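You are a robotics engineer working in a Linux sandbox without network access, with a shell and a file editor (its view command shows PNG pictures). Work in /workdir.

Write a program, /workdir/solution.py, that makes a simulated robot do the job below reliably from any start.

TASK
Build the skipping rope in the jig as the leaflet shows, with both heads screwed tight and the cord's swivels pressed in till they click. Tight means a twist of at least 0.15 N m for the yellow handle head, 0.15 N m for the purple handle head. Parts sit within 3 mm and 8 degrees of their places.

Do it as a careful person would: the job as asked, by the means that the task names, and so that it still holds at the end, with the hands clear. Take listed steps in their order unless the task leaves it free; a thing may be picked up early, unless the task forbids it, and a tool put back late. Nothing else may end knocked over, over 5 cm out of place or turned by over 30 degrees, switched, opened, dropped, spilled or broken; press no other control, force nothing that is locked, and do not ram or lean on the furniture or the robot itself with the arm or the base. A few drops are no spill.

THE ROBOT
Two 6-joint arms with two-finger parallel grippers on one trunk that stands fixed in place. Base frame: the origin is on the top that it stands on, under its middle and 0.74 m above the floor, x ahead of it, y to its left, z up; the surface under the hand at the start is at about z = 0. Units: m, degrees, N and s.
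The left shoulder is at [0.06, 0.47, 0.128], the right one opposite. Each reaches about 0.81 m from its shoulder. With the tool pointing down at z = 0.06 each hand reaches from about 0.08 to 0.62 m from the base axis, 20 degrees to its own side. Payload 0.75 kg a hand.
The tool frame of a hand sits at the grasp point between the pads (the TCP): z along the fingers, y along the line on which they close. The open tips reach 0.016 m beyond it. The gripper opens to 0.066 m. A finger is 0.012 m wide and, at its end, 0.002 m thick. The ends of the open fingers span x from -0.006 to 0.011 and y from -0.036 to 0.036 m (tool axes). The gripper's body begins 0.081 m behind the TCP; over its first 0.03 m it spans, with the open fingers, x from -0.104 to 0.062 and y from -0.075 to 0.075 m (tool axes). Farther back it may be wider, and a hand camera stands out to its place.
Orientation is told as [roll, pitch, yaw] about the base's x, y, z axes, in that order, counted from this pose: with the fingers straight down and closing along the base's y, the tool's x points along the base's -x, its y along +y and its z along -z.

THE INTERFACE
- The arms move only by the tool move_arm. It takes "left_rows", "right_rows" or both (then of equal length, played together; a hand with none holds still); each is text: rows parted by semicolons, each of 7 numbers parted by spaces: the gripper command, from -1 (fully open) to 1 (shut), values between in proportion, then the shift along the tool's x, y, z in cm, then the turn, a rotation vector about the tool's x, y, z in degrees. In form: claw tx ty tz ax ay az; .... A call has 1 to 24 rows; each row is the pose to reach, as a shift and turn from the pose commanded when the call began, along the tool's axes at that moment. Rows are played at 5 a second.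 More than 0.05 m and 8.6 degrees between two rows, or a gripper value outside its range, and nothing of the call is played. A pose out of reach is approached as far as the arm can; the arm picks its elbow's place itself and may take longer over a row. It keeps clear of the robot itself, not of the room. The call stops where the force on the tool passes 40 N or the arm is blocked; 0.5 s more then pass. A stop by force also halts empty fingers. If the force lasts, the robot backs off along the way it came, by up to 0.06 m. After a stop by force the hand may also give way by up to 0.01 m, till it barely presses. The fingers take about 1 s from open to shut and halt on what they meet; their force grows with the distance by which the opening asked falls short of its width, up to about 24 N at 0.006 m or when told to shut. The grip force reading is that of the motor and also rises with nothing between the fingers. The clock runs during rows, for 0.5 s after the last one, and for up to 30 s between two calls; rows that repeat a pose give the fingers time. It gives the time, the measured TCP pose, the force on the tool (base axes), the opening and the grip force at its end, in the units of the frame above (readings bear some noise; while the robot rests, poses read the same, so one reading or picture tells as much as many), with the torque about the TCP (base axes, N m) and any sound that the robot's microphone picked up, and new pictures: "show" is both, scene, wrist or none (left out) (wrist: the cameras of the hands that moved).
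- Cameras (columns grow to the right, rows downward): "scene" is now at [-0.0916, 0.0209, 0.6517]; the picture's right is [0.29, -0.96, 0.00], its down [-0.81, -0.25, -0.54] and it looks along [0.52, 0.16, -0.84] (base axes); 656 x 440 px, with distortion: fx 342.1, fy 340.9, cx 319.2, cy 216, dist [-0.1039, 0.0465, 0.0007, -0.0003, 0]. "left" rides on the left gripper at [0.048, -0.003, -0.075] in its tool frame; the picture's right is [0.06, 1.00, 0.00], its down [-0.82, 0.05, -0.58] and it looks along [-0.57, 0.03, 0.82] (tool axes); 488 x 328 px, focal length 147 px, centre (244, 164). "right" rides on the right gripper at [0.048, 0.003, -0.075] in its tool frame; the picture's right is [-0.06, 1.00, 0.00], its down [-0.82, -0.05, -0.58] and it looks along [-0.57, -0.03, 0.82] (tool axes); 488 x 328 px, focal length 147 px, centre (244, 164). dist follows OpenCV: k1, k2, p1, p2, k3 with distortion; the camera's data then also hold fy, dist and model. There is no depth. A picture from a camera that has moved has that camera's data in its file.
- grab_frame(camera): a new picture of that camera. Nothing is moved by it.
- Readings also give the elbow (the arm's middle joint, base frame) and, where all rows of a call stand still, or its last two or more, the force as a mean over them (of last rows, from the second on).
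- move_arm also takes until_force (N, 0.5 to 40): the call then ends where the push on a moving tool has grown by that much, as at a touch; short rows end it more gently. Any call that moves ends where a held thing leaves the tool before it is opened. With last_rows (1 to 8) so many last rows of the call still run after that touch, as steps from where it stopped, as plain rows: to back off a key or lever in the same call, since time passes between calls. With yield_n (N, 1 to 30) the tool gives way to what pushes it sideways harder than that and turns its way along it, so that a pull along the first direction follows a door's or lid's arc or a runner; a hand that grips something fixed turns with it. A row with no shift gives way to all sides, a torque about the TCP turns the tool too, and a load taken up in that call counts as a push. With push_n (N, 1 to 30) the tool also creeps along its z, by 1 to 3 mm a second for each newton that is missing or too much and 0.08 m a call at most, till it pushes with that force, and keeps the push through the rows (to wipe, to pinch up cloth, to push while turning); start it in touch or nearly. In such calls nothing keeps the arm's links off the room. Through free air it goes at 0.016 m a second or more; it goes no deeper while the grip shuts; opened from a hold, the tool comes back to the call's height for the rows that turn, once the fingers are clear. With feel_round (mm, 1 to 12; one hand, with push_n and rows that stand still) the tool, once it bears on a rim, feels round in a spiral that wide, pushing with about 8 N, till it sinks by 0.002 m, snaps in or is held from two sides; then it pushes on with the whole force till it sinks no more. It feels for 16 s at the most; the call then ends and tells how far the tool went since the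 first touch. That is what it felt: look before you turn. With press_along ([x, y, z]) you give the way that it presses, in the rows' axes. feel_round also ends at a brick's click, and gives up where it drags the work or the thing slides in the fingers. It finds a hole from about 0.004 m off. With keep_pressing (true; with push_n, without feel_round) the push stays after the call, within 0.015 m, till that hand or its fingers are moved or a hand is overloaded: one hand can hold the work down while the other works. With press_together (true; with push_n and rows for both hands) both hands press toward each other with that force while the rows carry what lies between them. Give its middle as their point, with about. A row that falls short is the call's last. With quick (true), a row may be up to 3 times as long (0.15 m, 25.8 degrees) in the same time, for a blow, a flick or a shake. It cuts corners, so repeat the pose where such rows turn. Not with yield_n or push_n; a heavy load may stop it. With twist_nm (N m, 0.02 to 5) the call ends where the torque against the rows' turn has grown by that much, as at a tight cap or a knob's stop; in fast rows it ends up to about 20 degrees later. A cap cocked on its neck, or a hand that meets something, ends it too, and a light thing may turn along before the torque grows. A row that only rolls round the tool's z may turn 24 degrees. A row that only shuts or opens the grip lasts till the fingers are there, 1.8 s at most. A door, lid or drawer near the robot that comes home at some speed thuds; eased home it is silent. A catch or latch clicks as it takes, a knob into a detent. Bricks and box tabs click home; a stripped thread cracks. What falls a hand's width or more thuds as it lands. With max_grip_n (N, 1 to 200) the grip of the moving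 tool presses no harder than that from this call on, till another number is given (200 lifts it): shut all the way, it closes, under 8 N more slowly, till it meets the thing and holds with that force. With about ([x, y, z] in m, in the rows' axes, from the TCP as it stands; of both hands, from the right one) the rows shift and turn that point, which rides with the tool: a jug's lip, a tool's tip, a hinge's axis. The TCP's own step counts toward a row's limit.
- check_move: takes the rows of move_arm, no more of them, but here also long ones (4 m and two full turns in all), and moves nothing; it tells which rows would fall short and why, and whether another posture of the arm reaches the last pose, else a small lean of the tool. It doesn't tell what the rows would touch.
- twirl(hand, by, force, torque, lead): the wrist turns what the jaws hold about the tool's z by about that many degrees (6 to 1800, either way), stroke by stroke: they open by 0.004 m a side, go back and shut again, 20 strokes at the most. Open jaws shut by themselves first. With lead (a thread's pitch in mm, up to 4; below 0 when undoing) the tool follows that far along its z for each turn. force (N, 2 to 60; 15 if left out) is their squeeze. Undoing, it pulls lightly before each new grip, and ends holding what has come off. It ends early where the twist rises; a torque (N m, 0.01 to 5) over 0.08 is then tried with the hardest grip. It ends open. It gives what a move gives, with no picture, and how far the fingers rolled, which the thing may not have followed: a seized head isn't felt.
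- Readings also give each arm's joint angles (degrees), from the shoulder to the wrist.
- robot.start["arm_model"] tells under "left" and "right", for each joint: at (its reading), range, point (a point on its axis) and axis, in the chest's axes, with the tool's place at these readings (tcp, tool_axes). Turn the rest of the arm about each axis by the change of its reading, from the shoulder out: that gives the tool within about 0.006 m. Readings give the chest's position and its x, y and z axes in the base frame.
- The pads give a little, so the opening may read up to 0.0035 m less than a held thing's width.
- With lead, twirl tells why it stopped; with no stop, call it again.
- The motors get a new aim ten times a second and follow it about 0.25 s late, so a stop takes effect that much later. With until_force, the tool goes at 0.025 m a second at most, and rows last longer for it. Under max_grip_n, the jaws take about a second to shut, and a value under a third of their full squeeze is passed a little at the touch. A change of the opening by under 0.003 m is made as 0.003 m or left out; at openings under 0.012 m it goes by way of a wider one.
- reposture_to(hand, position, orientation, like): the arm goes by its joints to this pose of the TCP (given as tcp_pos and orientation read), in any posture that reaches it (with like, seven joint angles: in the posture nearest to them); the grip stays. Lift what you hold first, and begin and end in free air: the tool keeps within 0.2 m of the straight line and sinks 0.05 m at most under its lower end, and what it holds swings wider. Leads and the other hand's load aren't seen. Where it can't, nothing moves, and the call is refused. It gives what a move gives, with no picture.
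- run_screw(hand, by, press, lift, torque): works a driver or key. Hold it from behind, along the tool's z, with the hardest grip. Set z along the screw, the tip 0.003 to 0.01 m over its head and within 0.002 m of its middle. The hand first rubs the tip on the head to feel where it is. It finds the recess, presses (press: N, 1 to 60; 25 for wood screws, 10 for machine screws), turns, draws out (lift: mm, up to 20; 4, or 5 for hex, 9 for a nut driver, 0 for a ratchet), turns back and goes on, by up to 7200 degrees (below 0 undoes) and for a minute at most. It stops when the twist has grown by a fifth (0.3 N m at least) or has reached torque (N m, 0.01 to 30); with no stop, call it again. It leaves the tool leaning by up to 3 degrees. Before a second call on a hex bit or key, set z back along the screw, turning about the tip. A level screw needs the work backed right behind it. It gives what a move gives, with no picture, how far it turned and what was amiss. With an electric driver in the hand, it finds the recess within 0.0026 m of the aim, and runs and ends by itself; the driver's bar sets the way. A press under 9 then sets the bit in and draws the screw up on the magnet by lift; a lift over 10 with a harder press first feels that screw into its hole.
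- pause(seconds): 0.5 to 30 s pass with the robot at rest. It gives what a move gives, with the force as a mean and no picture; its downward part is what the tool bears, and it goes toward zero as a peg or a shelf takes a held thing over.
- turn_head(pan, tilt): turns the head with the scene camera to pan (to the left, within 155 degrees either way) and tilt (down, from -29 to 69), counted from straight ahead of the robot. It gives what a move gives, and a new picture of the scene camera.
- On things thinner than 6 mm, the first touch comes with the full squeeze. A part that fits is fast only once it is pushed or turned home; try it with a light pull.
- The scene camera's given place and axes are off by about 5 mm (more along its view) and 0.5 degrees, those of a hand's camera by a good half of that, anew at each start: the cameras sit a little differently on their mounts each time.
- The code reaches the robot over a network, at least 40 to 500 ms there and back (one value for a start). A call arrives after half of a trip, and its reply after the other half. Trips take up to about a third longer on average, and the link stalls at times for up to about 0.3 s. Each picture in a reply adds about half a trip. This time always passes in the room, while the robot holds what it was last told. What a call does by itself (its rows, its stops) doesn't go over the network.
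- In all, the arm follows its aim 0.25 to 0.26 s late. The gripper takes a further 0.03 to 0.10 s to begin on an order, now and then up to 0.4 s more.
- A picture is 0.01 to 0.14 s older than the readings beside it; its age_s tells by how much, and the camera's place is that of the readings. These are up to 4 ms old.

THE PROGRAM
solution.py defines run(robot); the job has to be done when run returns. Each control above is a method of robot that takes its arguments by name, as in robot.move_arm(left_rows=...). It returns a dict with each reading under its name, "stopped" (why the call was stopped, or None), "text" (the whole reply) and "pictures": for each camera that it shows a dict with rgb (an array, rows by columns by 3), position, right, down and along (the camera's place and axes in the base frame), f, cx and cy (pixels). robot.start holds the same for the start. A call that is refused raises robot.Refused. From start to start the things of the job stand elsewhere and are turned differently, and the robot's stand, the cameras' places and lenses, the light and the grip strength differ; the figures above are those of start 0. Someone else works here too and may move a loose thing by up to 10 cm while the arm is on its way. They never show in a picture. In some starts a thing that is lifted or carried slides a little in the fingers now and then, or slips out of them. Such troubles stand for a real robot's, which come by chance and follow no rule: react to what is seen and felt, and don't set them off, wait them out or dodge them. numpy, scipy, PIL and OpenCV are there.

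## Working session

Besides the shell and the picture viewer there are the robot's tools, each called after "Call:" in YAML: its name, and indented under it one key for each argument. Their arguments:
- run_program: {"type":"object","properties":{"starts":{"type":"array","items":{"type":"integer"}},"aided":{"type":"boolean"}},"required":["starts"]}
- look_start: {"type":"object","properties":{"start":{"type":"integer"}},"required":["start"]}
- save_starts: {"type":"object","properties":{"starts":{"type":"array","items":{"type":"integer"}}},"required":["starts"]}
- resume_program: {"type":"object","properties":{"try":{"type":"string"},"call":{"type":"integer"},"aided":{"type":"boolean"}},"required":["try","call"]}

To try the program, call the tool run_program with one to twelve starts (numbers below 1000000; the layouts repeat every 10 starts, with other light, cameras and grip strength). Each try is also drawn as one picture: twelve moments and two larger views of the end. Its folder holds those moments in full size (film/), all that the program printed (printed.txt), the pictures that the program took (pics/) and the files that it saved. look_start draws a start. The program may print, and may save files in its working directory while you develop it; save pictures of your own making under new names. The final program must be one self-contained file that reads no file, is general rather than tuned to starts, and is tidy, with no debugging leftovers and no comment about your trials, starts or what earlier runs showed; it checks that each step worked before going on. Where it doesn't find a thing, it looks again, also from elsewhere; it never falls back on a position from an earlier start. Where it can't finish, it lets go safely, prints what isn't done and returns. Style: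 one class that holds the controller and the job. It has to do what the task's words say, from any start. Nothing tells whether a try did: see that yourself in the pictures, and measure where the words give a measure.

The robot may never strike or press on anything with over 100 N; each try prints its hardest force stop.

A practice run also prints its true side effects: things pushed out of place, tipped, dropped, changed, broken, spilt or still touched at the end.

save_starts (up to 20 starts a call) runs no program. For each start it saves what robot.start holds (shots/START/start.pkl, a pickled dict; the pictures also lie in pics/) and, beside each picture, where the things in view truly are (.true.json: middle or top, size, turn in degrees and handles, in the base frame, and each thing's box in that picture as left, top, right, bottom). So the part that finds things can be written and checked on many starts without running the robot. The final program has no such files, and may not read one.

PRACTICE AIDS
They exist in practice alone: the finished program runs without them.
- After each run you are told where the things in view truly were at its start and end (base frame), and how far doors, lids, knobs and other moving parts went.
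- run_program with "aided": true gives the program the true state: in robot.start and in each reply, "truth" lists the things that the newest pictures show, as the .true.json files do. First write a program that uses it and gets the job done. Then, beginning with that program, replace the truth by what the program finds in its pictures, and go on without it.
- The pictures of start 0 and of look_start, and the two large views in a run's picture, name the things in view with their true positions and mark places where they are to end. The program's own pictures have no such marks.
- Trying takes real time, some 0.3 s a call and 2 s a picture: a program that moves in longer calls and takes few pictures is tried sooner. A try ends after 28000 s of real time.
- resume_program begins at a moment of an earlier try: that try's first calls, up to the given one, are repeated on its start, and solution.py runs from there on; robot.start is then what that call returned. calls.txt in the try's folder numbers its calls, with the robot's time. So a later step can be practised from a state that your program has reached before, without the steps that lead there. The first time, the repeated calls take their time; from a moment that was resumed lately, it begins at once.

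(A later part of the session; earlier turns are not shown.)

```bash
cd /workdir && ls -la . src dev && wc -l src/* dev/*.py && cat src/a_head.py
```

```text
.:
total 80
drwxr-xr-x 10 agent agent  4096 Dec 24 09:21 .
drwxr-xr-x 22 root  root   4096 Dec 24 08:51 ..
drwxr-xr-x  2 agent agent  4096 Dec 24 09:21 __pycache__
drwxr-xr-x  2 agent agent  4096 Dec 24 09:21 dev
drwxr-xr-x  2 agent agent  4096 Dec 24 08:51 pics
drwxr-xr-x 10 agent agent  4096 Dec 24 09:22 runs
drwxr-xr-x 22 agent agent  4096 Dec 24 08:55 shots
-rw-r--r--  1 agent agent 38613 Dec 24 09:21 solution.py
drwxr-xr-x  2 agent agent  4096 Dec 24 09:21 src
drwxr-xr-x  3 agent agent  4096 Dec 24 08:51 start0
drwxr-xr-x  2 agent agent  4096 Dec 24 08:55 v

dev:
total 312
drwxr-xr-x  2 agent agent  4096 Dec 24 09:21 .
drwxr-xr-x 10 agent agent  4096 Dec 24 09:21 ..
-rw-r--r--  1 agent agent   780 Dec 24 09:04 a1.py
-rw-r--r--  1 agent agent  3678 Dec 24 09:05 a2.py
-rw-r--r--  1 agent agent  2508 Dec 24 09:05 a3.py
-rw-r--r--  1 agent agent  3121 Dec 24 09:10 a4.py
-rw-r--r--  1 agent agent  2126 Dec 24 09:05 base.py
-rw-r--r--  1 agent agent  1041 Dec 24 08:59 base2.py
-rw-r--r--  1 agent agent  9899 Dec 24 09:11 bundle.py
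-rw-r--r--  1 agent agent 78986 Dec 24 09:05 cal_004_start0.pkl
-rw-r--r--  1 agent agent 77198 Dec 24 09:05 cal_004_start3.pkl
-rw-r--r--  1 agent agent 68314 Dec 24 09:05 cal_004_start8.pkl
-rw-r--r--  1 agent agent   937 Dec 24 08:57 e1.py
-rw-r--r--  1 agent agent   699 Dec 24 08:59 e2.py
-rw-r--r--  1 agent agent  1614 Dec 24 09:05 e3.py
-rw-r--r--  1 agent agent  1623 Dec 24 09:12 e4.py
-rw-r--r--  1 agent agent  2109 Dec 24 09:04 fit.py
-rw-r--r--  1 agent agent  2929 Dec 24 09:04 geo.py
-rw-r--r--  1 agent agent   142 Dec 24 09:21 mk.sh
-rw-r--r--  1 agent agent   864 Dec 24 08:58 mont.py
-rw-r--r--  1 agent agent  1106 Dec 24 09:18 t1.py
-rw-r--r--  1 agent agent  3231 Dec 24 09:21 wrap.py
-rw-r--r--  1 agent agent  1525 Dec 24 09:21 x1.py

src:
total 52
drwxr-xr-x  2 agent agent  4096 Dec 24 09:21 .
drwxr-xr-x 10 agent agent  4096 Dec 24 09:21 ..
-rw-r--r--  1 agent agent  8752 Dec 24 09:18 a_head.py
-rw-r--r--  1 agent agent 18038 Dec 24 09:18 b_est.py
-rw-r--r--  1 agent agent  5057 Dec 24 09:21 c_move.py
-rw-r--r--  1 agent agent  2010 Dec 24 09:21 d_job.py
  208 src/a_head.py
  331 src/b_est.py
   94 src/c_move.py
   32 src/d_job.py
   18 dev/a1.py
   54 dev/a2.py
   32 dev/a3.py
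   47 dev/a4.py
   40 dev/base.py
   19 dev/base2.py
  147 dev/bundle.py
   17 dev/e1.py
   16 dev/e2.py
   16 dev/e3.py
   23 dev/e4.py
   37 dev/fit.py
   57 dev/geo.py
   18 dev/mont.py
   16 dev/t1.py
   45 dev/wrap.py
   18 dev/x1.py
 1285 total
"""Builds the skipping rope in its jig, in the order of the leaflet.

One Kalman estimate holds the errors of both arms and of the cameras together
with the poses of all things. Each picture refines it by fitting the outlines of
the things' known shapes, and all moves are planned in the frame so corrected.
Lengths are in metres and angles in radians; a pose is a 4 x 4 matrix.
"""
import itertools
from types import SimpleNamespace as Record

import cv2
import numpy as np
from scipy.spatial.transform import Rotation

MM = 0.001
DEG = np.pi / 180
UP = np.array([0.0, 0.0, 1.0])
JOINTS = [0, 1, 3, 4, 5, 6]     # the real ones among the seven that are reported
FRICTION = np.array([0.18, 0.55, 0.42, 0.25, 0.22, 0.25]) * DEG     # how far each joint trails its aim
OPEN = 66 * MM


# ------------------------------------------------------------------ geometry

def turn(vector):
    """The rotation matrix of a rotation vector."""
    return cv2.Rodrigues(np.array(vector, float))[0]


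def pose(position=(0, 0, 0), rotation=np.eye(3)):
    frame = np.eye(4)
    frame[:3, :3], frame[:3, 3] = rotation, position
    return frame


def apply(frame, points):
    return np.asarray(points) @ frame[:3, :3].T + frame[:3, 3]


def gap(first, second):
    """The shift and the rotation vector that lead from one pose to another."""
    rotation = Rotation.from_matrix(second[:3, :3] @ first[:3, :3].T)
    return np.r_[second[:3, 3] - first[:3, 3], rotation.as_rotvec()]


def moved(frame, step):
    """A pose after a step of the kind that gap returns."""
    return pose(frame[:3, 3] + step[:3], turn(step[3:6]) @ frame[:3, :3])


def raised(frame, height):
    return pose(height * UP) @ frame


def standing(position, heading=0.0):
    return pose(position, turn(heading * UP))


def pointing(position, heading, lean=0.0):
    """A tool pose with the fingers down, or leaning out towards the heading."""
    return pose(position, turn(heading * UP) @ turn([0, -lean, 0]) @ np.diag([-1.0, 1.0, -1.0]))


def bearing(vector):
    return np.arctan2(vector[1], vector[0])


def tilt(frame):
    return np.arccos(np.clip(frame[2, 2], -1, 1))


def wrapped(angle, period=2 * np.pi):
    return (angle + period / 2) % period - period / 2


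def length(vectors):
    return np.linalg.norm(vectors, axis=-1)


# -------------------------------------------------------------------- shapes

def lathe(*profile):
    """Points of a round solid, from (radius, height) pairs in mm."""
    angles = np.linspace(0, 2 * np.pi, 48, endpoint=False)
    return np.array([[r * np.cos(a), r * np.sin(a), z] for r, z in profile for a in angles]) * MM


def block(xs, ys, zs):
    """Corners of a box, from its extents in mm."""
    return np.array(list(itertools.product(xs, ys, zs))) * MM


# A shape is a list of convex pieces, each with the tone by which its outline is found:
# "own" is the thing's colour, "any" takes whatever contrast there is, and None only hides others.
SHAPES = {
    "jig": [(block((-85, 85), (-34.8, 34.8), (25.9,)), "any"),
            (block((-63.3, -32.7), (-30.2, -19.7), (26,)), "yellow"),
            (block((32.7, 63.3), (-30.2, -19.7), (26,)), "purple")],
    "rack": [(block((-120.2, 110.2), (-30.1, 30.1), (0, 20.2)), "wood")],
    "core": [(lathe((15, 20), (15, 24)), "own"),
             (lathe((7.9, 24), (7.9, 125), (6.3, 137)), "own"),
             (block((-11, 11), (-11, 11), (0, 20)), "own")],
    "ring": [(lathe((13.5, 0), (15, 1.5), (15, 15.5), (13.5, 17)), "own")],
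    "counter": [(lathe((16.2, 0), (16.2, 34)), "any"), (lathe((9, 34)), "any")],
    "head": [(lathe((15.6, 0), (15.6, 35), (12.3, 38)), "own")],
    "swivel": [(lathe((7.5, 9), (8.4, 10.5), (8.4, 25.7), (6, 30)), "own")],
}
FINGER = np.array([[7.8, 3.47, 16], [17.71, 21.7, -30], [-2.61, 0.84, 15], [-21.85, 5.92, -40]]) * MM
KNUCKLE = np.vstack([block((-24, 25), (6, 46), (-42, -62)), FINGER[[1, 3]]])
PALM = block((-45, 35), (-75, 75), (-78, -200))
HEIGHT = {"core": 137 * MM, "ring": 17 * MM, "counter": 34 * MM, "head": 38 * MM, "swivel": 30 * MM}
POCKET = {"yellow": np.array([-48, 0, 6]) * MM, "purple": np.array([48, 0, 6]) * MM}
RACK_SLOTS = {"core": np.array([[-90, 0, 4], [-30, 0, 4]]) * MM, "swivel": np.array([[30, 0, 11], [90, 0, 11]]) * MM}

# How things look from above: (tone, heights, middle, half sizes, corner radius, wall), in mm.
FOOTPRINTS = {
    "jig": [("yellow", (26,), (-48, -25), (15, 5), 0, 9), ("purple", (26,), (48, -25), (15, 5), 0, 9)],
    "rack": [("wood", (2, 19), (-5, 0), (115, 30), 0, 12), ("purple", (26,), (-90, 0), (0, 0), 15, 15)],
    "ring": [("own", (3, 15), (0, 0), (0, 0), 15, 6)],
    "head": [("own", (3, 19, 35), (0, 0), (0, 0), 15, 10)],
    "counter": [("white", (34,), (0, 0), (0, 0), 16, 6)],
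}
TONES = ["yellow", "purple", "wood", "dark", "any"]


# ------------------------------------------------------------------ pictures

def tone_of(colours, tone):
    """How much white-balanced colours have of a tone, from 0 to 1."""
    red, green, blue = np.moveaxis(colours, -1, 0)
    level = np.maximum(np.maximum(red, green), blue) + 20
    if tone == "yellow":
        amount = (np.minimum(green, red) - blue) / level * 2 - 0.2
    elif tone == "purple":
        amount = (np.minimum(1.15 * red, blue) - green) / level / 0.3
    elif tone == "wood":
        amount = (red - blue) / level / 0.3
    elif tone == "white":
        amount = (np.minimum(np.minimum(red, green), blue) - 110) / 110
    else:
        amount = (150 - level) / 70
    return np.clip(amount, 0, 1)


def sample(image, pixels, method=cv2.INTER_LINEAR):
    """The image's values at a two-dimensional array of pixel positions."""
    return cv2.remap(image, pixels.astype(np.float32), None, method, borderMode=cv2.BORDER_REPLICATE)


def project(view, points):
    """Pixels of points that are given in the camera's own frame."""
    flat = points[..., :2] / np.maximum(points[..., 2:], MM)
    x, y = flat[..., 0], flat[..., 1]
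    k1, k2, p1, p2, k3 = view.distortion
    r2 = np.minimum(x * x + y * y, 4)
    skew = np.stack([2 * p1 * x * y + p2 * (r2 + 2 * x * x), p1 * (r2 + 2 * y * y) + 2 * p2 * x * y], -1)
    return (flat * (1 + r2 * (k1 + r2 * (k2 + r2 * k3)))[..., None] + skew) * view.focal + view.centre


def in_picture(view, pixels):
    return np.all((pixels > 4) & (pixels < np.array(view.image.shape[1::-1]) - 5), axis=-1)


def trace(view, points):
    """The outline of a convex piece in the camera's frame: evenly spaced points with their normals."""
    pixels = project(view, points)
    order = cv2.convexHull(pixels.astype(np.float32), returnPoints=False)[:, 0]
    corners, starts, ends = pixels[order], points[order], points[np.roll(order, -1)]
    sides = np.roll(corners, -1, 0) - corners
    spans = length(sides) + 1e-9
    normals = sides[:, ::-1] * [1, -1] / spans[:, None]
    walked = np.r_[0, np.cumsum(spans)]
    stops = np.linspace(0, walked[-1], int(np.clip(walked[-1] / 2, 12, 160)), endpoint=False)
    side = np.searchsorted(walked, stops, "right") - 1
    share = (stops - walked[side]) / spans[side]
    share = share * starts[side, 2] / (share * starts[side, 2] + (1 - share) * ends[side, 2])
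    spots = starts[side] + share[:, None] * (ends - starts)[side]
    return Record(spots=spots, pixels=project(view, spots), normals=normals[side], depth=length(points).mean(),
                  walls=np.c_[normals, -(normals * corners).sum(1)], low=corners.min(0), high=corners.max(0))


def covered(outline, pixels, margin):
    return (pixels @ outline.walls[:, :2].T + outline.walls[:, 2]).max(-1) < margin


def find_edges(image, outline, reach):
    """For each point of an outline: how far out the edge lies, in pixels, and whether there is one."""
    offsets = np.arange(-reach - 3, reach + 3.01, 0.25)
    strips = sample(image, outline.pixels[:, None] + outline.normals[:, None] * offsets[:, None], cv2.INTER_CUBIC)
    levels = strips / 70 if outline.tone == "any" else tone_of(strips, outline.tone)
    at = np.arange(12, len(offsets) - 12)
    contrast = levels[:, at - 3] + levels[:, at - 6] - levels[:, at + 3] - levels[:, at + 6]
    if outline.tone == "any":
        contrast = length(contrast)
    best = at[contrast.argmax(1)]
    window = np.arange(len(best))[:, None], best[:, None] + np.arange(-9, 10)

    def halfway(values):
        rise = (values - values[:, :1]) / (values[:, -1:] - values[:, :1] + 1e-6)
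        return offsets[best + 9] + 0.125 - np.clip(2 * rise - 0.5, 0, 1).sum(1) / 4

    colours = strips[window]
    edges = halfway((colours * (colours[:, -2] - colours[:, 1])[:, None]).sum(2))
    if outline.tone in POCKET:
        edges = (edges + halfway(levels[window])) / 2
    return edges, (contrast.max(1) > 0.65) & (best > at[0]) & (best < at[-1])
```

```bash
cd /workdir && cat src/b_est.py
```

```text
class RopeBuilder:
    """The controller of both arms, the estimate of the scene, and the job."""

    def __init__(self, robot):
        self.robot = robot
        self.state, self.covariance = np.zeros(0), np.zeros((0, 0))
        self.shake = self.reserve(6)
        self.things = []
        self.overview = self.new_camera("scene", None, [4 * MM, 4 * MM, 7 * MM] + [0.5 * DEG] * 3)
        self.left, self.right = self.hands = [self.new_hand(side) for side in ("left", "right")]
        self.jig = self.rack = None
        self.take_readings(robot.start)
        for hand in self.hands:
            hand.aim = hand.joints.copy()

    def new_camera(self, name, hand, doubt):
        camera = Record(name=name, kind="camera", parent=hand, slot=self.reserve(6), rest=None,
                        edge_bias=self.reserve(len(TONES)), balance=None)
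        self.forget(camera.slot, doubt)
        self.forget(camera.edge_bias, 0.2)
        self.state[camera.edge_bias] = -0.45, -0.35, -0.35, 0.3, 0
        return camera

    def new_hand(self, side):
        start = self.robot.start
        model, chest = start["arm_model"][side], np.array(start["chest position"])
        axes = np.array(model["axis"])[JOINTS]
        tool = pose(model["tcp"] + chest, Rotation.from_matrix(np.transpose(model["tool_axes"])).as_matrix())
        hand = Record(name=side, kind="hand", parent=None, slot=self.reserve(9), rest=tool, jaws=OPEN,
                      pivots=np.array(model["point"])[JOINTS] + chest, axes=axes / length(axes)[:, None],
                      rest_joints=np.radians(model["at"])[JOINTS], limits=np.radians(model["range"])[JOINTS])
        self.forget(hand.slot, [0.7 * DEG] * 3 + [2.5 * DEG] * 3 + [5 * MM] * 3)
        hand.camera = self.new_camera(side, hand, [2 * MM] * 3 + [0.3 * DEG] * 3)
        hand.camera.rest = np.linalg.inv(self.reported_tool(hand, start)) @ self.reported_camera(start["pictures"][side])
        return hand

    # -------------------------------------------------------------- kinematics

    @staticmethod
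    def forward(hand, joints):
        """The tool's pose at these joint angles, and the pivots and axes of the joints."""
        frame, pivots, axes = np.eye(4), [], []
        for pivot, axis, angle in zip(hand.pivots, hand.axes, joints - hand.rest_joints):
            pivots.append(apply(frame, pivot))
            axes.append(frame[:3, :3] @ axis)
            rotation = turn(axis * angle)
            frame = frame @ pose(pivot - rotation @ pivot, rotation)
        return frame @ hand.rest, np.array(pivots), np.array(axes)

    def inverse(self, hand, goal, joints):
        """The joint angles near the given ones that reach a pose, or None."""
        for _ in range(25):
            tool, pivots, axes = self.forward(hand, joints)
            error = gap(tool, goal)
            if np.abs(error).max() < 1e-5:
                return joints
            jacobian = np.c_[np.cross(axes, tool[:3, 3] - pivots), axes]
            step = np.linalg.solve(jacobian @ jacobian.T + 1e-7 * np.eye(6), jacobian @ error)
            joints = joints + step * min(1, 0.4 / np.abs(step).max())
        return None

    def joints_for(self, hand, goal, near):
        """The readings at which the tool truly is at the goal, or None."""
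        offsets, shift = np.split(self.state[hand.slot], [6])
        joints = self.inverse(hand, pose(-shift) @ goal, near + offsets)
        return None if joints is None else joints - offsets

    @staticmethod
    def reported_tool(hand, reply):
        rotation = Rotation.from_euler("xyz", reply[hand.name + "_orientation"], degrees=True).as_matrix()
        return pose(reply[hand.name + "_tcp_pos"], rotation) @ pointing((0, 0, 0), 0)

    @staticmethod
    def reported_camera(picture):
        axes = np.transpose([picture["right"], picture["down"], picture["along"]])
        return pose(picture["position"], Rotation.from_matrix(axes).as_matrix())

    def refine_joints(self, hand, tool):
        """Poses are reported more finely than joint angles."""
        joints = self.inverse(hand, tool, hand.joints)
        if joints is not None and np.abs(joints - hand.joints).max() < 2 * DEG:
            hand.joints = joints

    def take_readings(self, reply):
        for hand in self.hands:
            hand.joints = np.radians(reply[hand.name + "_joint angles"])[JOINTS]
            self.refine_joints(hand, self.reported_tool(hand, reply))
            hand.opening = reply[hand.name + "_gripper_width"]
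            hand.force = np.array(reply[hand.name + "_ft_force"])
        return reply

    # ---------------------------------------------------------------- estimate

    def reserve(self, size):
        self.state = np.r_[self.state, np.zeros(size)]
        self.covariance = np.pad(self.covariance, (0, size))
        return np.arange(len(self.state) - size, len(self.state))

    def forget(self, slot, doubt):
        self.state[slot] = self.covariance[slot] = self.covariance[:, slot] = 0
        self.loosen(slot, doubt)

    def loosen(self, slot, doubt):
        self.covariance[slot, slot] += np.square(doubt)

    def new_thing(self, kind, colour, parent, rest, doubt):
        thing = Record(name=f"{colour or ''} {kind}".strip(), kind=kind, colour=colour, slot=self.reserve(6),
                       support=0.0, shown=0.0)
        self.things.append(thing)
        self.attach(thing, parent, rest, doubt)
        return thing

    def attach(self, thing, parent, rest, doubt):
        """Puts a thing at a pose in its parent's frame; doubt is in mm and degrees along that frame's axes."""
        thing.parent, thing.rest = parent, rest
        self.forget(thing.slot, np.multiply(doubt, [MM] * 3 + [DEG] * 3))

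    def hand_over(self, thing, parent, doubt):
        """Gives a thing another parent and leaves it where it is."""
        self.attach(thing, parent, np.linalg.inv(self.where(parent)) @ self.where(thing), doubt)

    def local(self, node, values):
        if node.kind == "hand":
            return pose(values[6:]) @ self.forward(node, node.joints + values[:6])[0]
        if node.kind == "camera":
            return node.rest @ moved(np.eye(4), values + self.state[self.shake])
        return moved(node.rest, values)

    def where(self, node):
        """The estimated pose of a thing, a hand or a camera."""
        if node is None:
            return np.eye(4)
        return self.where(node.parent) @ self.local(node, self.state[node.slot])

    def sway(self, node):
        """How a node moves with each entry of the state: shift at the origin and rotation, 6 x n."""
        if node is None:
            return np.zeros((6, len(self.state)))
        sway, parent = self.sway(node.parent), self.where(node.parent)
        values = self.state[node.slot]
        back = np.linalg.inv(parent @ self.local(node, values))
        for index, nudge in zip(node.slot, 1e-6 * np.eye(len(values))):
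            change = parent @ self.local(node, values + nudge) @ back
            sway[:, index] = 1e6 * change[[0, 1, 2, 2, 0, 1], [3, 3, 3, 1, 2, 0]]
        if node.kind == "camera":
            sway[:, self.shake] = sway[:, node.slot]
        return sway

    # ------------------------------------------------------------------ vision

    def snap(self, camera):
        """Takes a picture, balanced in colour on the table."""
        picture = self.robot.grab_frame(camera=camera.name)["pictures"][camera.name]
        if camera.parent:
            self.refine_joints(camera.parent, self.reported_camera(picture) @ np.linalg.inv(camera.rest))
        else:
            camera.rest = self.reported_camera(picture)
        self.forget(self.shake, [0.15 * MM] * 3 + [0.05 * DEG] * 3)
        view = Record(camera=camera, image=picture["rgb"].astype(np.float32),
                      focal=np.array([picture["f"], picture.get("fy", picture["f"])]),
                      centre=np.array([picture["cx"], picture["cy"]]) - 0.5, distortion=picture.get("dist", np.zeros(5)))
        if camera.balance is None:
            table = block(range(150, 520, 10), range(-300, 600, 10), (0,))
            pixels = project(view, apply(np.linalg.inv(self.where(camera)), table))
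            colours = sample(view.image, pixels[None, in_picture(view, pixels)])[0]
            colours = colours[colours[:, 1] > 80]
            camera.balance = np.float32([0.895, 1, 1.08] / np.median(colours / colours[:, 1:2], axis=0))
        view.image *= camera.balance
        return view

    def pieces(self):
        """Every convex piece in the scene: its owner, its points in the owner's frame, and its tone."""
        for thing in self.things:
            for points, tone in SHAPES[thing.kind]:
                yield thing, points, thing.colour if tone == "own" else tone
        for hand in self.hands:
            for mirror in ([1, 1, 1], [1, -1, 1]):
                yield hand, (FINGER + [0, hand.opening / 2, 0]) * mirror, "dark"
                yield hand, (KNUCKLE + [0, hand.opening / 2, 0]) * mirror, None
            yield hand, PALM, None
            tool, pivots, _ = self.forward(hand, hand.joints)
            for link in ([1, 2], [2, 4]):
                ends = apply(np.linalg.inv(tool), pivots[link])
                yield hand, (ends[:, None] + block(*[(-28, 28)] * 3)).reshape(-1, 3), None

    def outlines(self, view):
        """The outlines that the picture should show, with how their pixels depend on the state."""
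        eye = self.where(view.camera)
        back, places, sways, traced = np.linalg.inv(eye), {}, {}, []
        for owner, points, tone in self.pieces():
            if id(owner) not in places:
                places[id(owner)] = back @ self.where(owner)
            points = apply(places[id(owner)], points)
            if points[:, 2].min() > 15 * MM:
                outline = trace(view, points)
                outline.owner, outline.tone = owner, tone
                traced.append(outline)
        eye_sway, shown = self.sway(view.camera), []
        for outline in traced:
            owner = outline.owner
            if outline.tone is None or (owner.kind == "hand" and owner is not view.camera.parent):
                continue
            clear = in_picture(view, outline.pixels)
            if owner.kind == "hand":
                along = apply(np.linalg.inv(places[id(owner)]), outline.spots)[:, 2]
                clear &= (np.abs(along + 7 * MM) < 20 * MM) & (owner.jaws > 40 * MM)
            else:
                for other in traced:
                    if self.hides(other, outline):
                        clear &= ~covered(other, outline.pixels, 2.0)
            if clear.sum() < 5:
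                continue
            if id(owner) not in sways:
                sways[id(owner)] = self.sway(owner) - eye_sway
            spots, pixels = outline.spots[clear], outline.pixels[clear]
            slope = np.stack([(project(view, spots + 1e-6 * axis) - pixels) * 1e6 for axis in eye[:3, :3]], -1)
            lever = np.concatenate([slope, np.cross(apply(eye, spots)[:, None], slope)], -1)
            shown.append(Record(owner=owner, tone=outline.tone, pixels=pixels, normals=outline.normals[clear],
                                share=clear.mean(), lever=lever, sway=sways[id(owner)]))
        return shown

    @staticmethod
    def hides(other, outline):
        """Whether one piece may cover another's edge, or blend with it."""
        if other is outline or np.any(other.low > outline.high + 2) or np.any(other.high < outline.low - 2):
            return False
        if other.tone == outline.tone and outline.tone in POCKET:
            return True
        if other.owner is outline.owner or other.owner.kind in ("jig", "rack"):
            return False
        return outline.owner.kind in ("jig", "rack") or other.depth < outline.depth

    def align(self, view):
        """Finds a rough fit among random draws from the estimate, where the doubt is too wide for edges."""
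        outlines = [o for o in self.outlines(view) if o.tone in ("yellow", "purple", "wood")]
        if not outlines:
            return
        values, vectors = np.linalg.eigh(self.covariance)
        root = vectors * np.sqrt(np.maximum(values, 0))
        drift = np.concatenate([o.lever[::3] @ (o.sway @ root) for o in outlines])
        if np.percentile(np.sqrt(np.square(drift).sum((1, 2))), 97) < 1.5:
            return
        modes = np.linalg.svd(drift.reshape(-1, len(root)), full_matrices=False)[2][:6].T
        pixels, normals = (np.concatenate([getattr(o, key)[::3] for o in outlines]) for key in ("pixels", "normals"))
        tones = np.concatenate([[o.tone] * len(o.pixels[::3]) for o in outlines])
        best, random = np.zeros(6), np.random.default_rng(0)
        for spread, blur in ((1.3, 3.0), (0.5, 2.5), (0.25, 2.0), (0.12, 1.5), (0.06, 1.0)):
            draws = best + spread * np.r_[np.zeros((1, 6)), random.standard_normal((1200, 6))]
            trial = pixels + np.moveaxis(drift @ modes @ draws.T, -1, 0)
            scores = -0.15 * np.square(draws).sum(1)
            for tone in set(tones):
                level, mine = cv2.GaussianBlur(tone_of(view.image, tone), (0, 0), blur), tones == tone
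                step = 1.3 * blur * normals[mine]
                scores += (sample(level, trial[:, mine] - step) - sample(level, trial[:, mine] + step)).sum(1)
            best = draws[scores.argmax()]
        self.state = self.state + root @ modes @ best

    def fit(self, view):
        """Updates the estimate from a picture, and notes for each thing how much of it shows and agrees."""
        prior, unit = self.state.copy(), np.eye(len(self.state))
        self.align(view)
        for reach in (5.0, 3.0, 2.0, 1.5):
            information, pull, counts = 0 * unit, 0 * prior, {}
            for outline in self.outlines(view):
                bias = view.camera.edge_bias[TONES.index(outline.tone)]
                outline.pixels = outline.pixels + self.state[bias] * outline.normals
                edges, found = find_edges(view.image, outline, reach)
                tally = [np.sum(found & (np.abs(edges) < 1)), len(found), len(found) / outline.share]
                counts[id(outline.owner)] = counts.get(id(outline.owner), 0) + np.array(tally)
                if found.mean() < 0.4:
                    continue
                noise = 0.25 * reach
                weights = found / (noise ** 2 + edges ** 2)
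                # The points of one outline share a small error in place and in size.
                shared = 0.13 * np.c_[outline.normals, np.ones(len(edges))]
                weighted = shared * weights[:, None]
                weights = np.diag(weights) - weighted @ np.linalg.solve(np.eye(3) + shared.T @ weighted, weighted.T)
                lever = np.c_[np.einsum("pi,pij->pj", outline.normals, outline.lever), np.ones(len(edges))]
                sway = np.vstack([outline.sway, unit[bias]])
                information += sway.T @ (lever.T @ weights @ lever) @ sway
                pull += sway.T @ (lever.T @ weights @ edges)
            covariance = np.linalg.solve(unit + self.covariance @ information, self.covariance)
            self.state = prior + covariance @ (pull + information @ (self.state - prior))
        self.covariance = (covariance + covariance.T) / 2
        for thing in self.things:
            agreeing, clear, whole = counts.get(id(thing), (0, 0, 1))
            thing.support, thing.shown = agreeing / max(clear, 1), clear / whole
        return view

    def look(self, camera):
        return self.fit(self.snap(camera))

    def search(self, view, kind, colour=None):
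        """Places on the table that look like a standing thing of this kind: (score, pose), the best first."""
        step = 2.0
        xs, ys = np.arange(40, 680, step), np.arange(-380, 780, step)
        ground = np.stack(np.meshgrid(xs, ys, [0.0], indexing="ij"), -1)[:, :, 0]
        back = np.linalg.inv(self.where(view.camera))

        def plan(height):
            pixels = project(view, apply(back, (ground + height * UP) * MM))
            return sample(view.image, pixels) * in_picture(view, pixels)[..., None]

        def mean_over(image, mask):
            return cv2.filter2D(image, -1, np.float32(mask / mask.sum()))

        footprint = FOOTPRINTS[kind]
        layers = [np.min([tone_of(plan(z), colour if tone == "own" else tone) for z in heights], 0)
                  for tone, heights, *_ in footprint]
        round_part = kind in HEIGHT
        span = np.arange(-12, 13) * step if round_part else np.arange(-68, 69) * step
        around = np.stack(np.meshgrid(span, span, indexing="ij"), -1)
        headings = [0.0] if round_part else np.arange(-180, 180, 3) * DEG
        best, best_heading = np.full(ground.shape[:2], -1.0), np.zeros(ground.shape[:2])
        for heading in headings:
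            contrasts = []
            for layer, (_, _, middle, half, radius, wall) in zip(layers, footprint):
                beyond = np.abs(around @ turn(heading * UP)[:2, :2] - middle) - half
                out = length(np.maximum(beyond, 0)) + np.minimum(beyond.max(-1), 0) - radius
                contrasts.append(mean_over(layer, (out < -1) & (out > -wall)) - mean_over(layer, (out > 2) & (out < 7)))
            score = np.sqrt(np.prod(np.maximum(contrasts, 0), 0)) if len(contrasts) > 1 else contrasts[0]
            best_heading[score > best], best = heading, np.maximum(best, score)
        if round_part:
            top = plan(HEIGHT[kind] / MM)
            top = top.max(-1) * tone_of(top, colour or "white") + 1
            hole = 1 - mean_over(top, np.abs(length(around) - 5.5) < 1.5) / mean_over(top, np.abs(length(around) - 11.5) < 1.5)
            best *= np.clip(2.5 - 5 * hole if kind == "head" else 5 * hole - 0.75, 0, 1)
        peaks = np.argwhere((best > 0.25) & (best == cv2.dilate(best, np.ones((13, 13)))))
        peaks = sorted(map(tuple, peaks), key=lambda at: -best[at])
        return [(best[at], standing(ground[at] * MM, best_heading[at])) for at in peaks]
```

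```bash
cd /workdir && cat src/c_move.py src/d_job.py dev/wrap.py dev/x1.py dev/mk.sh
```

```text
    # ------------------------------------------------------------------ motion

    def play(self, hand, aims, **options):
        """Sends an arm through a list of joint aims."""
        origin = np.linalg.inv(self.forward(hand, hand.aim)[0])
        rows = []
        for aim in aims:
            step = gap(np.eye(4), origin @ self.forward(hand, aim)[0])
            rows.append(" ".join(f"{v:.4f}" for v in (1 - 2 * hand.jaws / OPEN, *step[:3] * 100, *step[3:] / DEG)))
        reply = self.take_readings(self.robot.move_arm(**{hand.name + "_rows": ";".join(rows)}, **options))
        hand.aim = hand.joints if reply["stopped"] or "push_n" in options else aims[-1]
        return reply

    def follow(self, hand, track, **options):
        """Moves an arm along joint readings, aiming ahead by what the joints' friction takes."""
        track = np.array([hand.joints, *track])
        lead, aims = np.clip(hand.aim - hand.joints, -FRICTION / 2, FRICTION / 2), []
        for before, joints in zip(track, track[1:]):
            lead = np.clip(lead + 8 * (joints - before), -0.8 * FRICTION, 0.8 * FRICTION)
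            aims.append(joints + lead)
        for first in range(0, len(aims), 24):
            reply = self.play(hand, aims[first:first + 24], **options)
            if reply["stopped"]:
                return reply
        sliding = np.abs(lead) > 0.75 * FRICTION
        hand.aim = hand.aim + 0.6 * sliding * (hand.joints - track[-1])
        return reply

    def heading_of(self, hand, tool):
        """A tool's heading, counted so that it lies within half a turn of the arm's own direction."""
        outward = bearing(tool[:3, 3] - hand.pivots[0])
        return outward + wrapped(bearing(tool[:, 1]) - 90 * DEG - outward)

    def line(self, hand, start, goal, joints, pace=30 * MM):
        """Joint readings along a straight line that eases in and out, or None if it is out of reach."""
        first, last = self.heading_of(hand, start), self.heading_of(hand, goal)
        step = gap(start, moved(goal, np.r_[0, 0, 0, (first - last) * UP]))
        angle = abs(last - first) + length(step[3:])
        count = int(1.6 * max(length(step[:3]) / pace, angle / (7 * DEG))) + 2
        track = []
        for share in (1 - np.cos(np.linspace(0, np.pi, count + 1)[1:])) / 2:
            waypoint = moved(moved(start, share * step), np.r_[0, 0, 0, share * (last - first) * UP])
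            joints = self.joints_for(hand, waypoint, joints)
            if joints is None:
                return None
            track.append(joints)
        return track

    def glide(self, hand, goal, pace=30 * MM, **options):
        track = self.line(hand, self.where(hand), goal, hand.joints, pace)
        if track is None:
            raise RuntimeError(f"the {hand.name} hand cannot reach {goal[:3, 3].round(3)}")
        return self.follow(hand, track, **options)

    def travel(self, hand, goal, height):
        """Goes up to a height, across, and down to the goal."""
        start = self.where(hand)
        if start[2, 3] < height - 10 * MM:
            self.glide(hand, raised(start, height - start[2, 3]))
        if goal[2, 3] < height - 10 * MM:
            self.glide(hand, raised(goal, height - goal[2, 3]))
        self.glide(hand, goal)

    def nudge(self, hand, change):
        """Turns some joints by small angles, while friction holds the others."""
        before, lead = hand.joints, hand.aim - hand.joints
        way = np.sign(change) * (np.abs(change) > 0.05 * DEG)
        lead = np.where(way, way * np.maximum(way * lead, 0.6 * FRICTION), np.clip(lead, -FRICTION / 3, FRICTION / 3))
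        self.play(hand, [before + lead + share * change * np.abs(way) for share in (0.2, 0.6, 1)])
        sliding = way * (hand.joints - before) > 0.07 * DEG
        hand.aim = hand.aim + 0.6 * sliding * (hand.joints + 0.8 * way * FRICTION - hand.aim)

    def settle(self, hand, goal, point=(0, 0, 0), within=0.6 * MM):
        """Brings a point that rides with the tool exactly over where it is when the tool is at the goal."""
        target = self.joints_for(hand, goal, hand.joints)
        for _ in range(14):
            error = apply(goal, point) - apply(self.where(hand), point)
            change = target - hand.joints
            rough = np.abs(change) > np.array([0.25, 0.3, 0.35, 0.9, 0.9, 1.0]) * DEG
            if not rough.any() and length(error[:2]) < within and abs(error[2]) < 1.2 * MM:
                break
            tool, pivots, axes = self.forward(hand, hand.joints)
            levers = np.cross(axes, apply(tool, point) - pivots)
            change *= rough
            change[3:5] = 0
            fine = [1, 3, 4] if abs((error - change @ levers)[2]) > 0.8 * MM else [3, 4]
            count = len(fine)
            change[fine] += np.linalg.solve(levers[fine, :count].T, (error - change @ levers)[:count])
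            self.nudge(hand, change)

    def set_jaws(self, hand, width, force=200):
        hand.jaws = width
        return self.play(hand, [hand.aim] * (1 if width else 5), max_grip_n=force)

    def survey(self):
        self.travel(self.left, pointing((0.3, 0.36, 0.25), -20 * DEG), 0.25)
        self.travel(self.right, pointing((0.3, -0.3, 0.25), 20 * DEG), 0.25)
        self.take_readings(self.robot.turn_head(pan=20, tilt=58))
        view = self.snap(self.overview)
        flat = [10, 10, 0, 0, 0, 3]
        self.jig = self.new_thing("jig", None, None, self.search(view, "jig")[0][1], flat)
        self.rack = self.new_thing("rack", None, None, self.search(view, "rack")[0][1], flat)
        self.core, self.swivel = {}, {}
        for slot, colour in zip(RACK_SLOTS["core"], ("purple", "yellow")):
            self.core[colour] = self.new_thing("core", colour, self.rack, pose(slot), [0.5, 0.5, 0.2, 0.5, 0.5, 0])
        for slot, colour in zip(RACK_SLOTS["swivel"], ("yellow", "purple")):
            self.swivel[colour] = self.new_thing("swivel", colour, self.rack, pose(slot), [0.5, 0.5, 0.2, 1, 1, 0])
        for colour in POCKET:
            for score, place in self.search(view, "ring", colour)[:5]:
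                if score > 0.45:
                    self.new_thing("ring", colour, None, place, [10, 10, 0, 0, 0, 0])
        self.fit(view)
        jig, rack = self.where(self.jig)[:3, 3], self.where(self.rack)[:3, 3]
        self.look(self.left.camera)
        for goal in (pointing((0.34, 0.45, 0.17), 30 * DEG), pointing((0.3, 0.3, 0.16), -100 * DEG),
                     pointing(jig + (0, 0.03, 0.12), -20 * DEG), pointing(jig + (-0.02, 0.05, 0.12), -55 * DEG, 25 * DEG),
                     pointing((0.36, 0.36, 0.2), 0)):
            self.glide(self.left, goal)
            view = self.look(self.left.camera)
        for goal in (pointing(rack + (0.02, -0.02, 0.24), 20 * DEG), pointing(rack + (0, 0, 0.2), 100 * DEG),
                     pointing(jig + (-0.03, -0.1, 0.2), 40 * DEG, 10 * DEG)):
            self.glide(self.right, goal)
            self.look(self.right.camera)
        self.glide(self.right, pointing((0.3, -0.4, 0.25), 20 * DEG))
        return view


# ======================= development wrapper =======================
import pickle, os, time, copy, traceback
np.set_printoptions(precision=1, suppress=True, linewidth=220)
_f=open('out.txt','w')
def log(*a): _f.write(' '.join(' '.join(map(str,a)).split())+'\n'); _f.flush()
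def ps(M): return f'{M[:3,3]*1e3} t{np.array([M[0,2],M[1,2]])/DEG} h{bearing(M[:,0])/DEG:.0f}'
class Spy:
    def __init__(s,r): s.r=r; s.n=0; s.start=r.start; s.Refused=r.Refused; s.truth=r.start.get('truth'); s.calls=open('rc.txt','w')
    def __getattr__(s,name):
        def call(**k):
            o=getattr(s.r,name)(**k); s.n+=1
            if o.get('truth') and o.get('pictures'): s.truth=o['truth']
            if 'clock' in o:
                h=k.get('hand') or ('right' if 'right_rows' in k else 'left'); s.last=o
                extra=[l for l in o['text'].split('\n') if not l.startswith(('clock','left_','right_','chest','head pan','left joints','right joints'))]
                line=f"{s.n} {o['clock']} {name} {h} { {a:b for a,b in k.items() if 'rows' not in a and a!='hand'} } {o[h+'_tcp_pos']} F{o[h+'_ft_force']} M{o[h+'_moment']} w{o[h+'_gripper_width']} g{o[h+'_finger_force']} {extra or ''}"
                s.calls.write(line+'\n'); s.calls.flush()
                if extra or o['stopped'] or name=='twirl' or 'push_n' in k: log('  >',line)
            return o
        return call
class Dev(RopeBuilder):
    def fit(self,view,*a,**k):
        os.makedirs('ov',exist_ok=True); n=self.robot.n
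        r=self.robot; self.robot=None; im=view.image; view.image=im.astype(np.float16); pickle.dump((self.__dict__,view,a,k),open(f'ov/{n:03d}.pkl','wb')); self.robot=r; view.image=im
        out=super().fit(view,*a,**k)
        im=cv2.resize(np.clip(view.image[...,::-1],0,255).astype(np.uint8),None,fx=3,fy=3,interpolation=cv2.INTER_CUBIC)
        for o in self.outlines(view):
            e,f=find_edges(view.image,o,1.5)
            for u,g in zip(o.pixels,f): cv2.circle(im,tuple(np.round((u+.5)*3-.5).astype(int).tolist()),1,(0,255,0) if g else (0,0,255),-1)
        cv2.imwrite(f'ov/{n:03d}.jpg',im)
        log(' look',n,view.camera.name,' '.join(f'{(t.colour or " ")[0]}{t.kind[:3]}:{t.support:.1f}' for t in self.things if t.shown>.3 and (t.support<.6 or (t.parent and t.parent.kind=="hand"))))
        return out
    def settle(self,hand,goal,point=(0,0,0),*a,**k):
        n=self.robot.n; r=super().settle(hand,goal,point,*a,**k)
        log(' settle',self.robot.n-n,'calls err',(apply(self.where(hand),point)-apply(goal,point))*1e3,gap(goal,self.where(hand))[3:]/DEG); return r
    def mark(self,name):
        r=self.robot; self.robot=None; pickle.dump(self.__dict__,open(f'ck_{r.n}.pkl','wb')); self.robot=r; log('MARK',name,r.n)
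    def calib(self):
        sd=np.sqrt(np.diag(self.covariance))
        for h in self.hands:
            i=np.r_[h.slot,h.camera.slot]; u=np.r_[[1/DEG]*6,[1e3]*6,[1/DEG]*3]
            log(h.name,(self.state[i]*u).round(2).tolist(),'sd',(sd[i]*u).round(2).tolist(),self.state[h.camera.edge_bias].round(2).tolist())
def resume(robot,path):
    b=Dev.__new__(Dev); b.__dict__=pickle.load(open('/workdir/runs/'+path,'rb')); b.robot=Spy(robot); b.robot.n=int(path.split('_')[-1][:-4]); return b
def run(robot):
    b=Dev(Spy(robot)); L=b.left
    b.survey(); b.calib(); b.mark('survey')
    for col in ('purple','yellow'):
        core=b.core[col]; C=b.where(core); az=bearing(C[:3,3]-L.pivots[0])
        g=lambda:pointing(apply(b.where(core),[0,0,.095]),az,32*DEG)
        b.set_jaws(L,.045); b.travel(L,g()@pose((0,0,-.05)),.21); b.look(L.camera)
        b.glide(L,g()); b.settle(L,g(),within=.001); b.look(L.camera)
        b.set_jaws(L,0); log('grip',L.opening); b.hand_over(core,L,[1,1,1,2,2,2]); log('in hand',ps(core.rest))
        b.glide(L,raised(b.where(L),.045),pace=.01); b.look(L.camera); log('in hand',ps(b.local(core,b.state[core.slot])))
        def goal(h):
            J=b.where(b.jig); rel=b.local(core,b.state[core.slot]); nat=bearing(J[:3,3]-L.pivots[0])
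            return min([J@standing(POCKET[col]+h*UP,k*np.pi/2)@np.linalg.inv(rel) for k in range(4)],key=lambda G:abs(b.heading_of(L,G)-nat))
        b.glide(L,goal(.04)); b.glide(L,goal(.026)); b.look(L.camera); b.look(b.overview); rel=b.local(core,b.state[core.slot]); log('in hand',ps(rel))
        b.settle(L,goal(.024),rel[:3,3])
        b.glide(L,goal(-.002),pace=.004,until_force=8); log('placed',ps(np.linalg.inv(b.where(b.jig))@b.where(core)),L.force)
        b.set_jaws(L,.045); b.attach(core,b.jig,pose(POCKET[col]),[.5,.5,1,1,1,0]); b.glide(L,b.where(L)@pose((0,0,-.05))); b.look(L.camera); log('core',ps(b.local(core,b.state[core.slot])))
    b.travel(L,pointing((.3,.33,.2),-.3),.2); b.look(L.camera); b.calib(); b.mark('cores')
cd /workdir; cat src/a_head.py src/b_est.py src/c_move.py src/d_job.py dev/wrap.py dev/$1.py > solution.py; python3 -m py_compile solution.py
```

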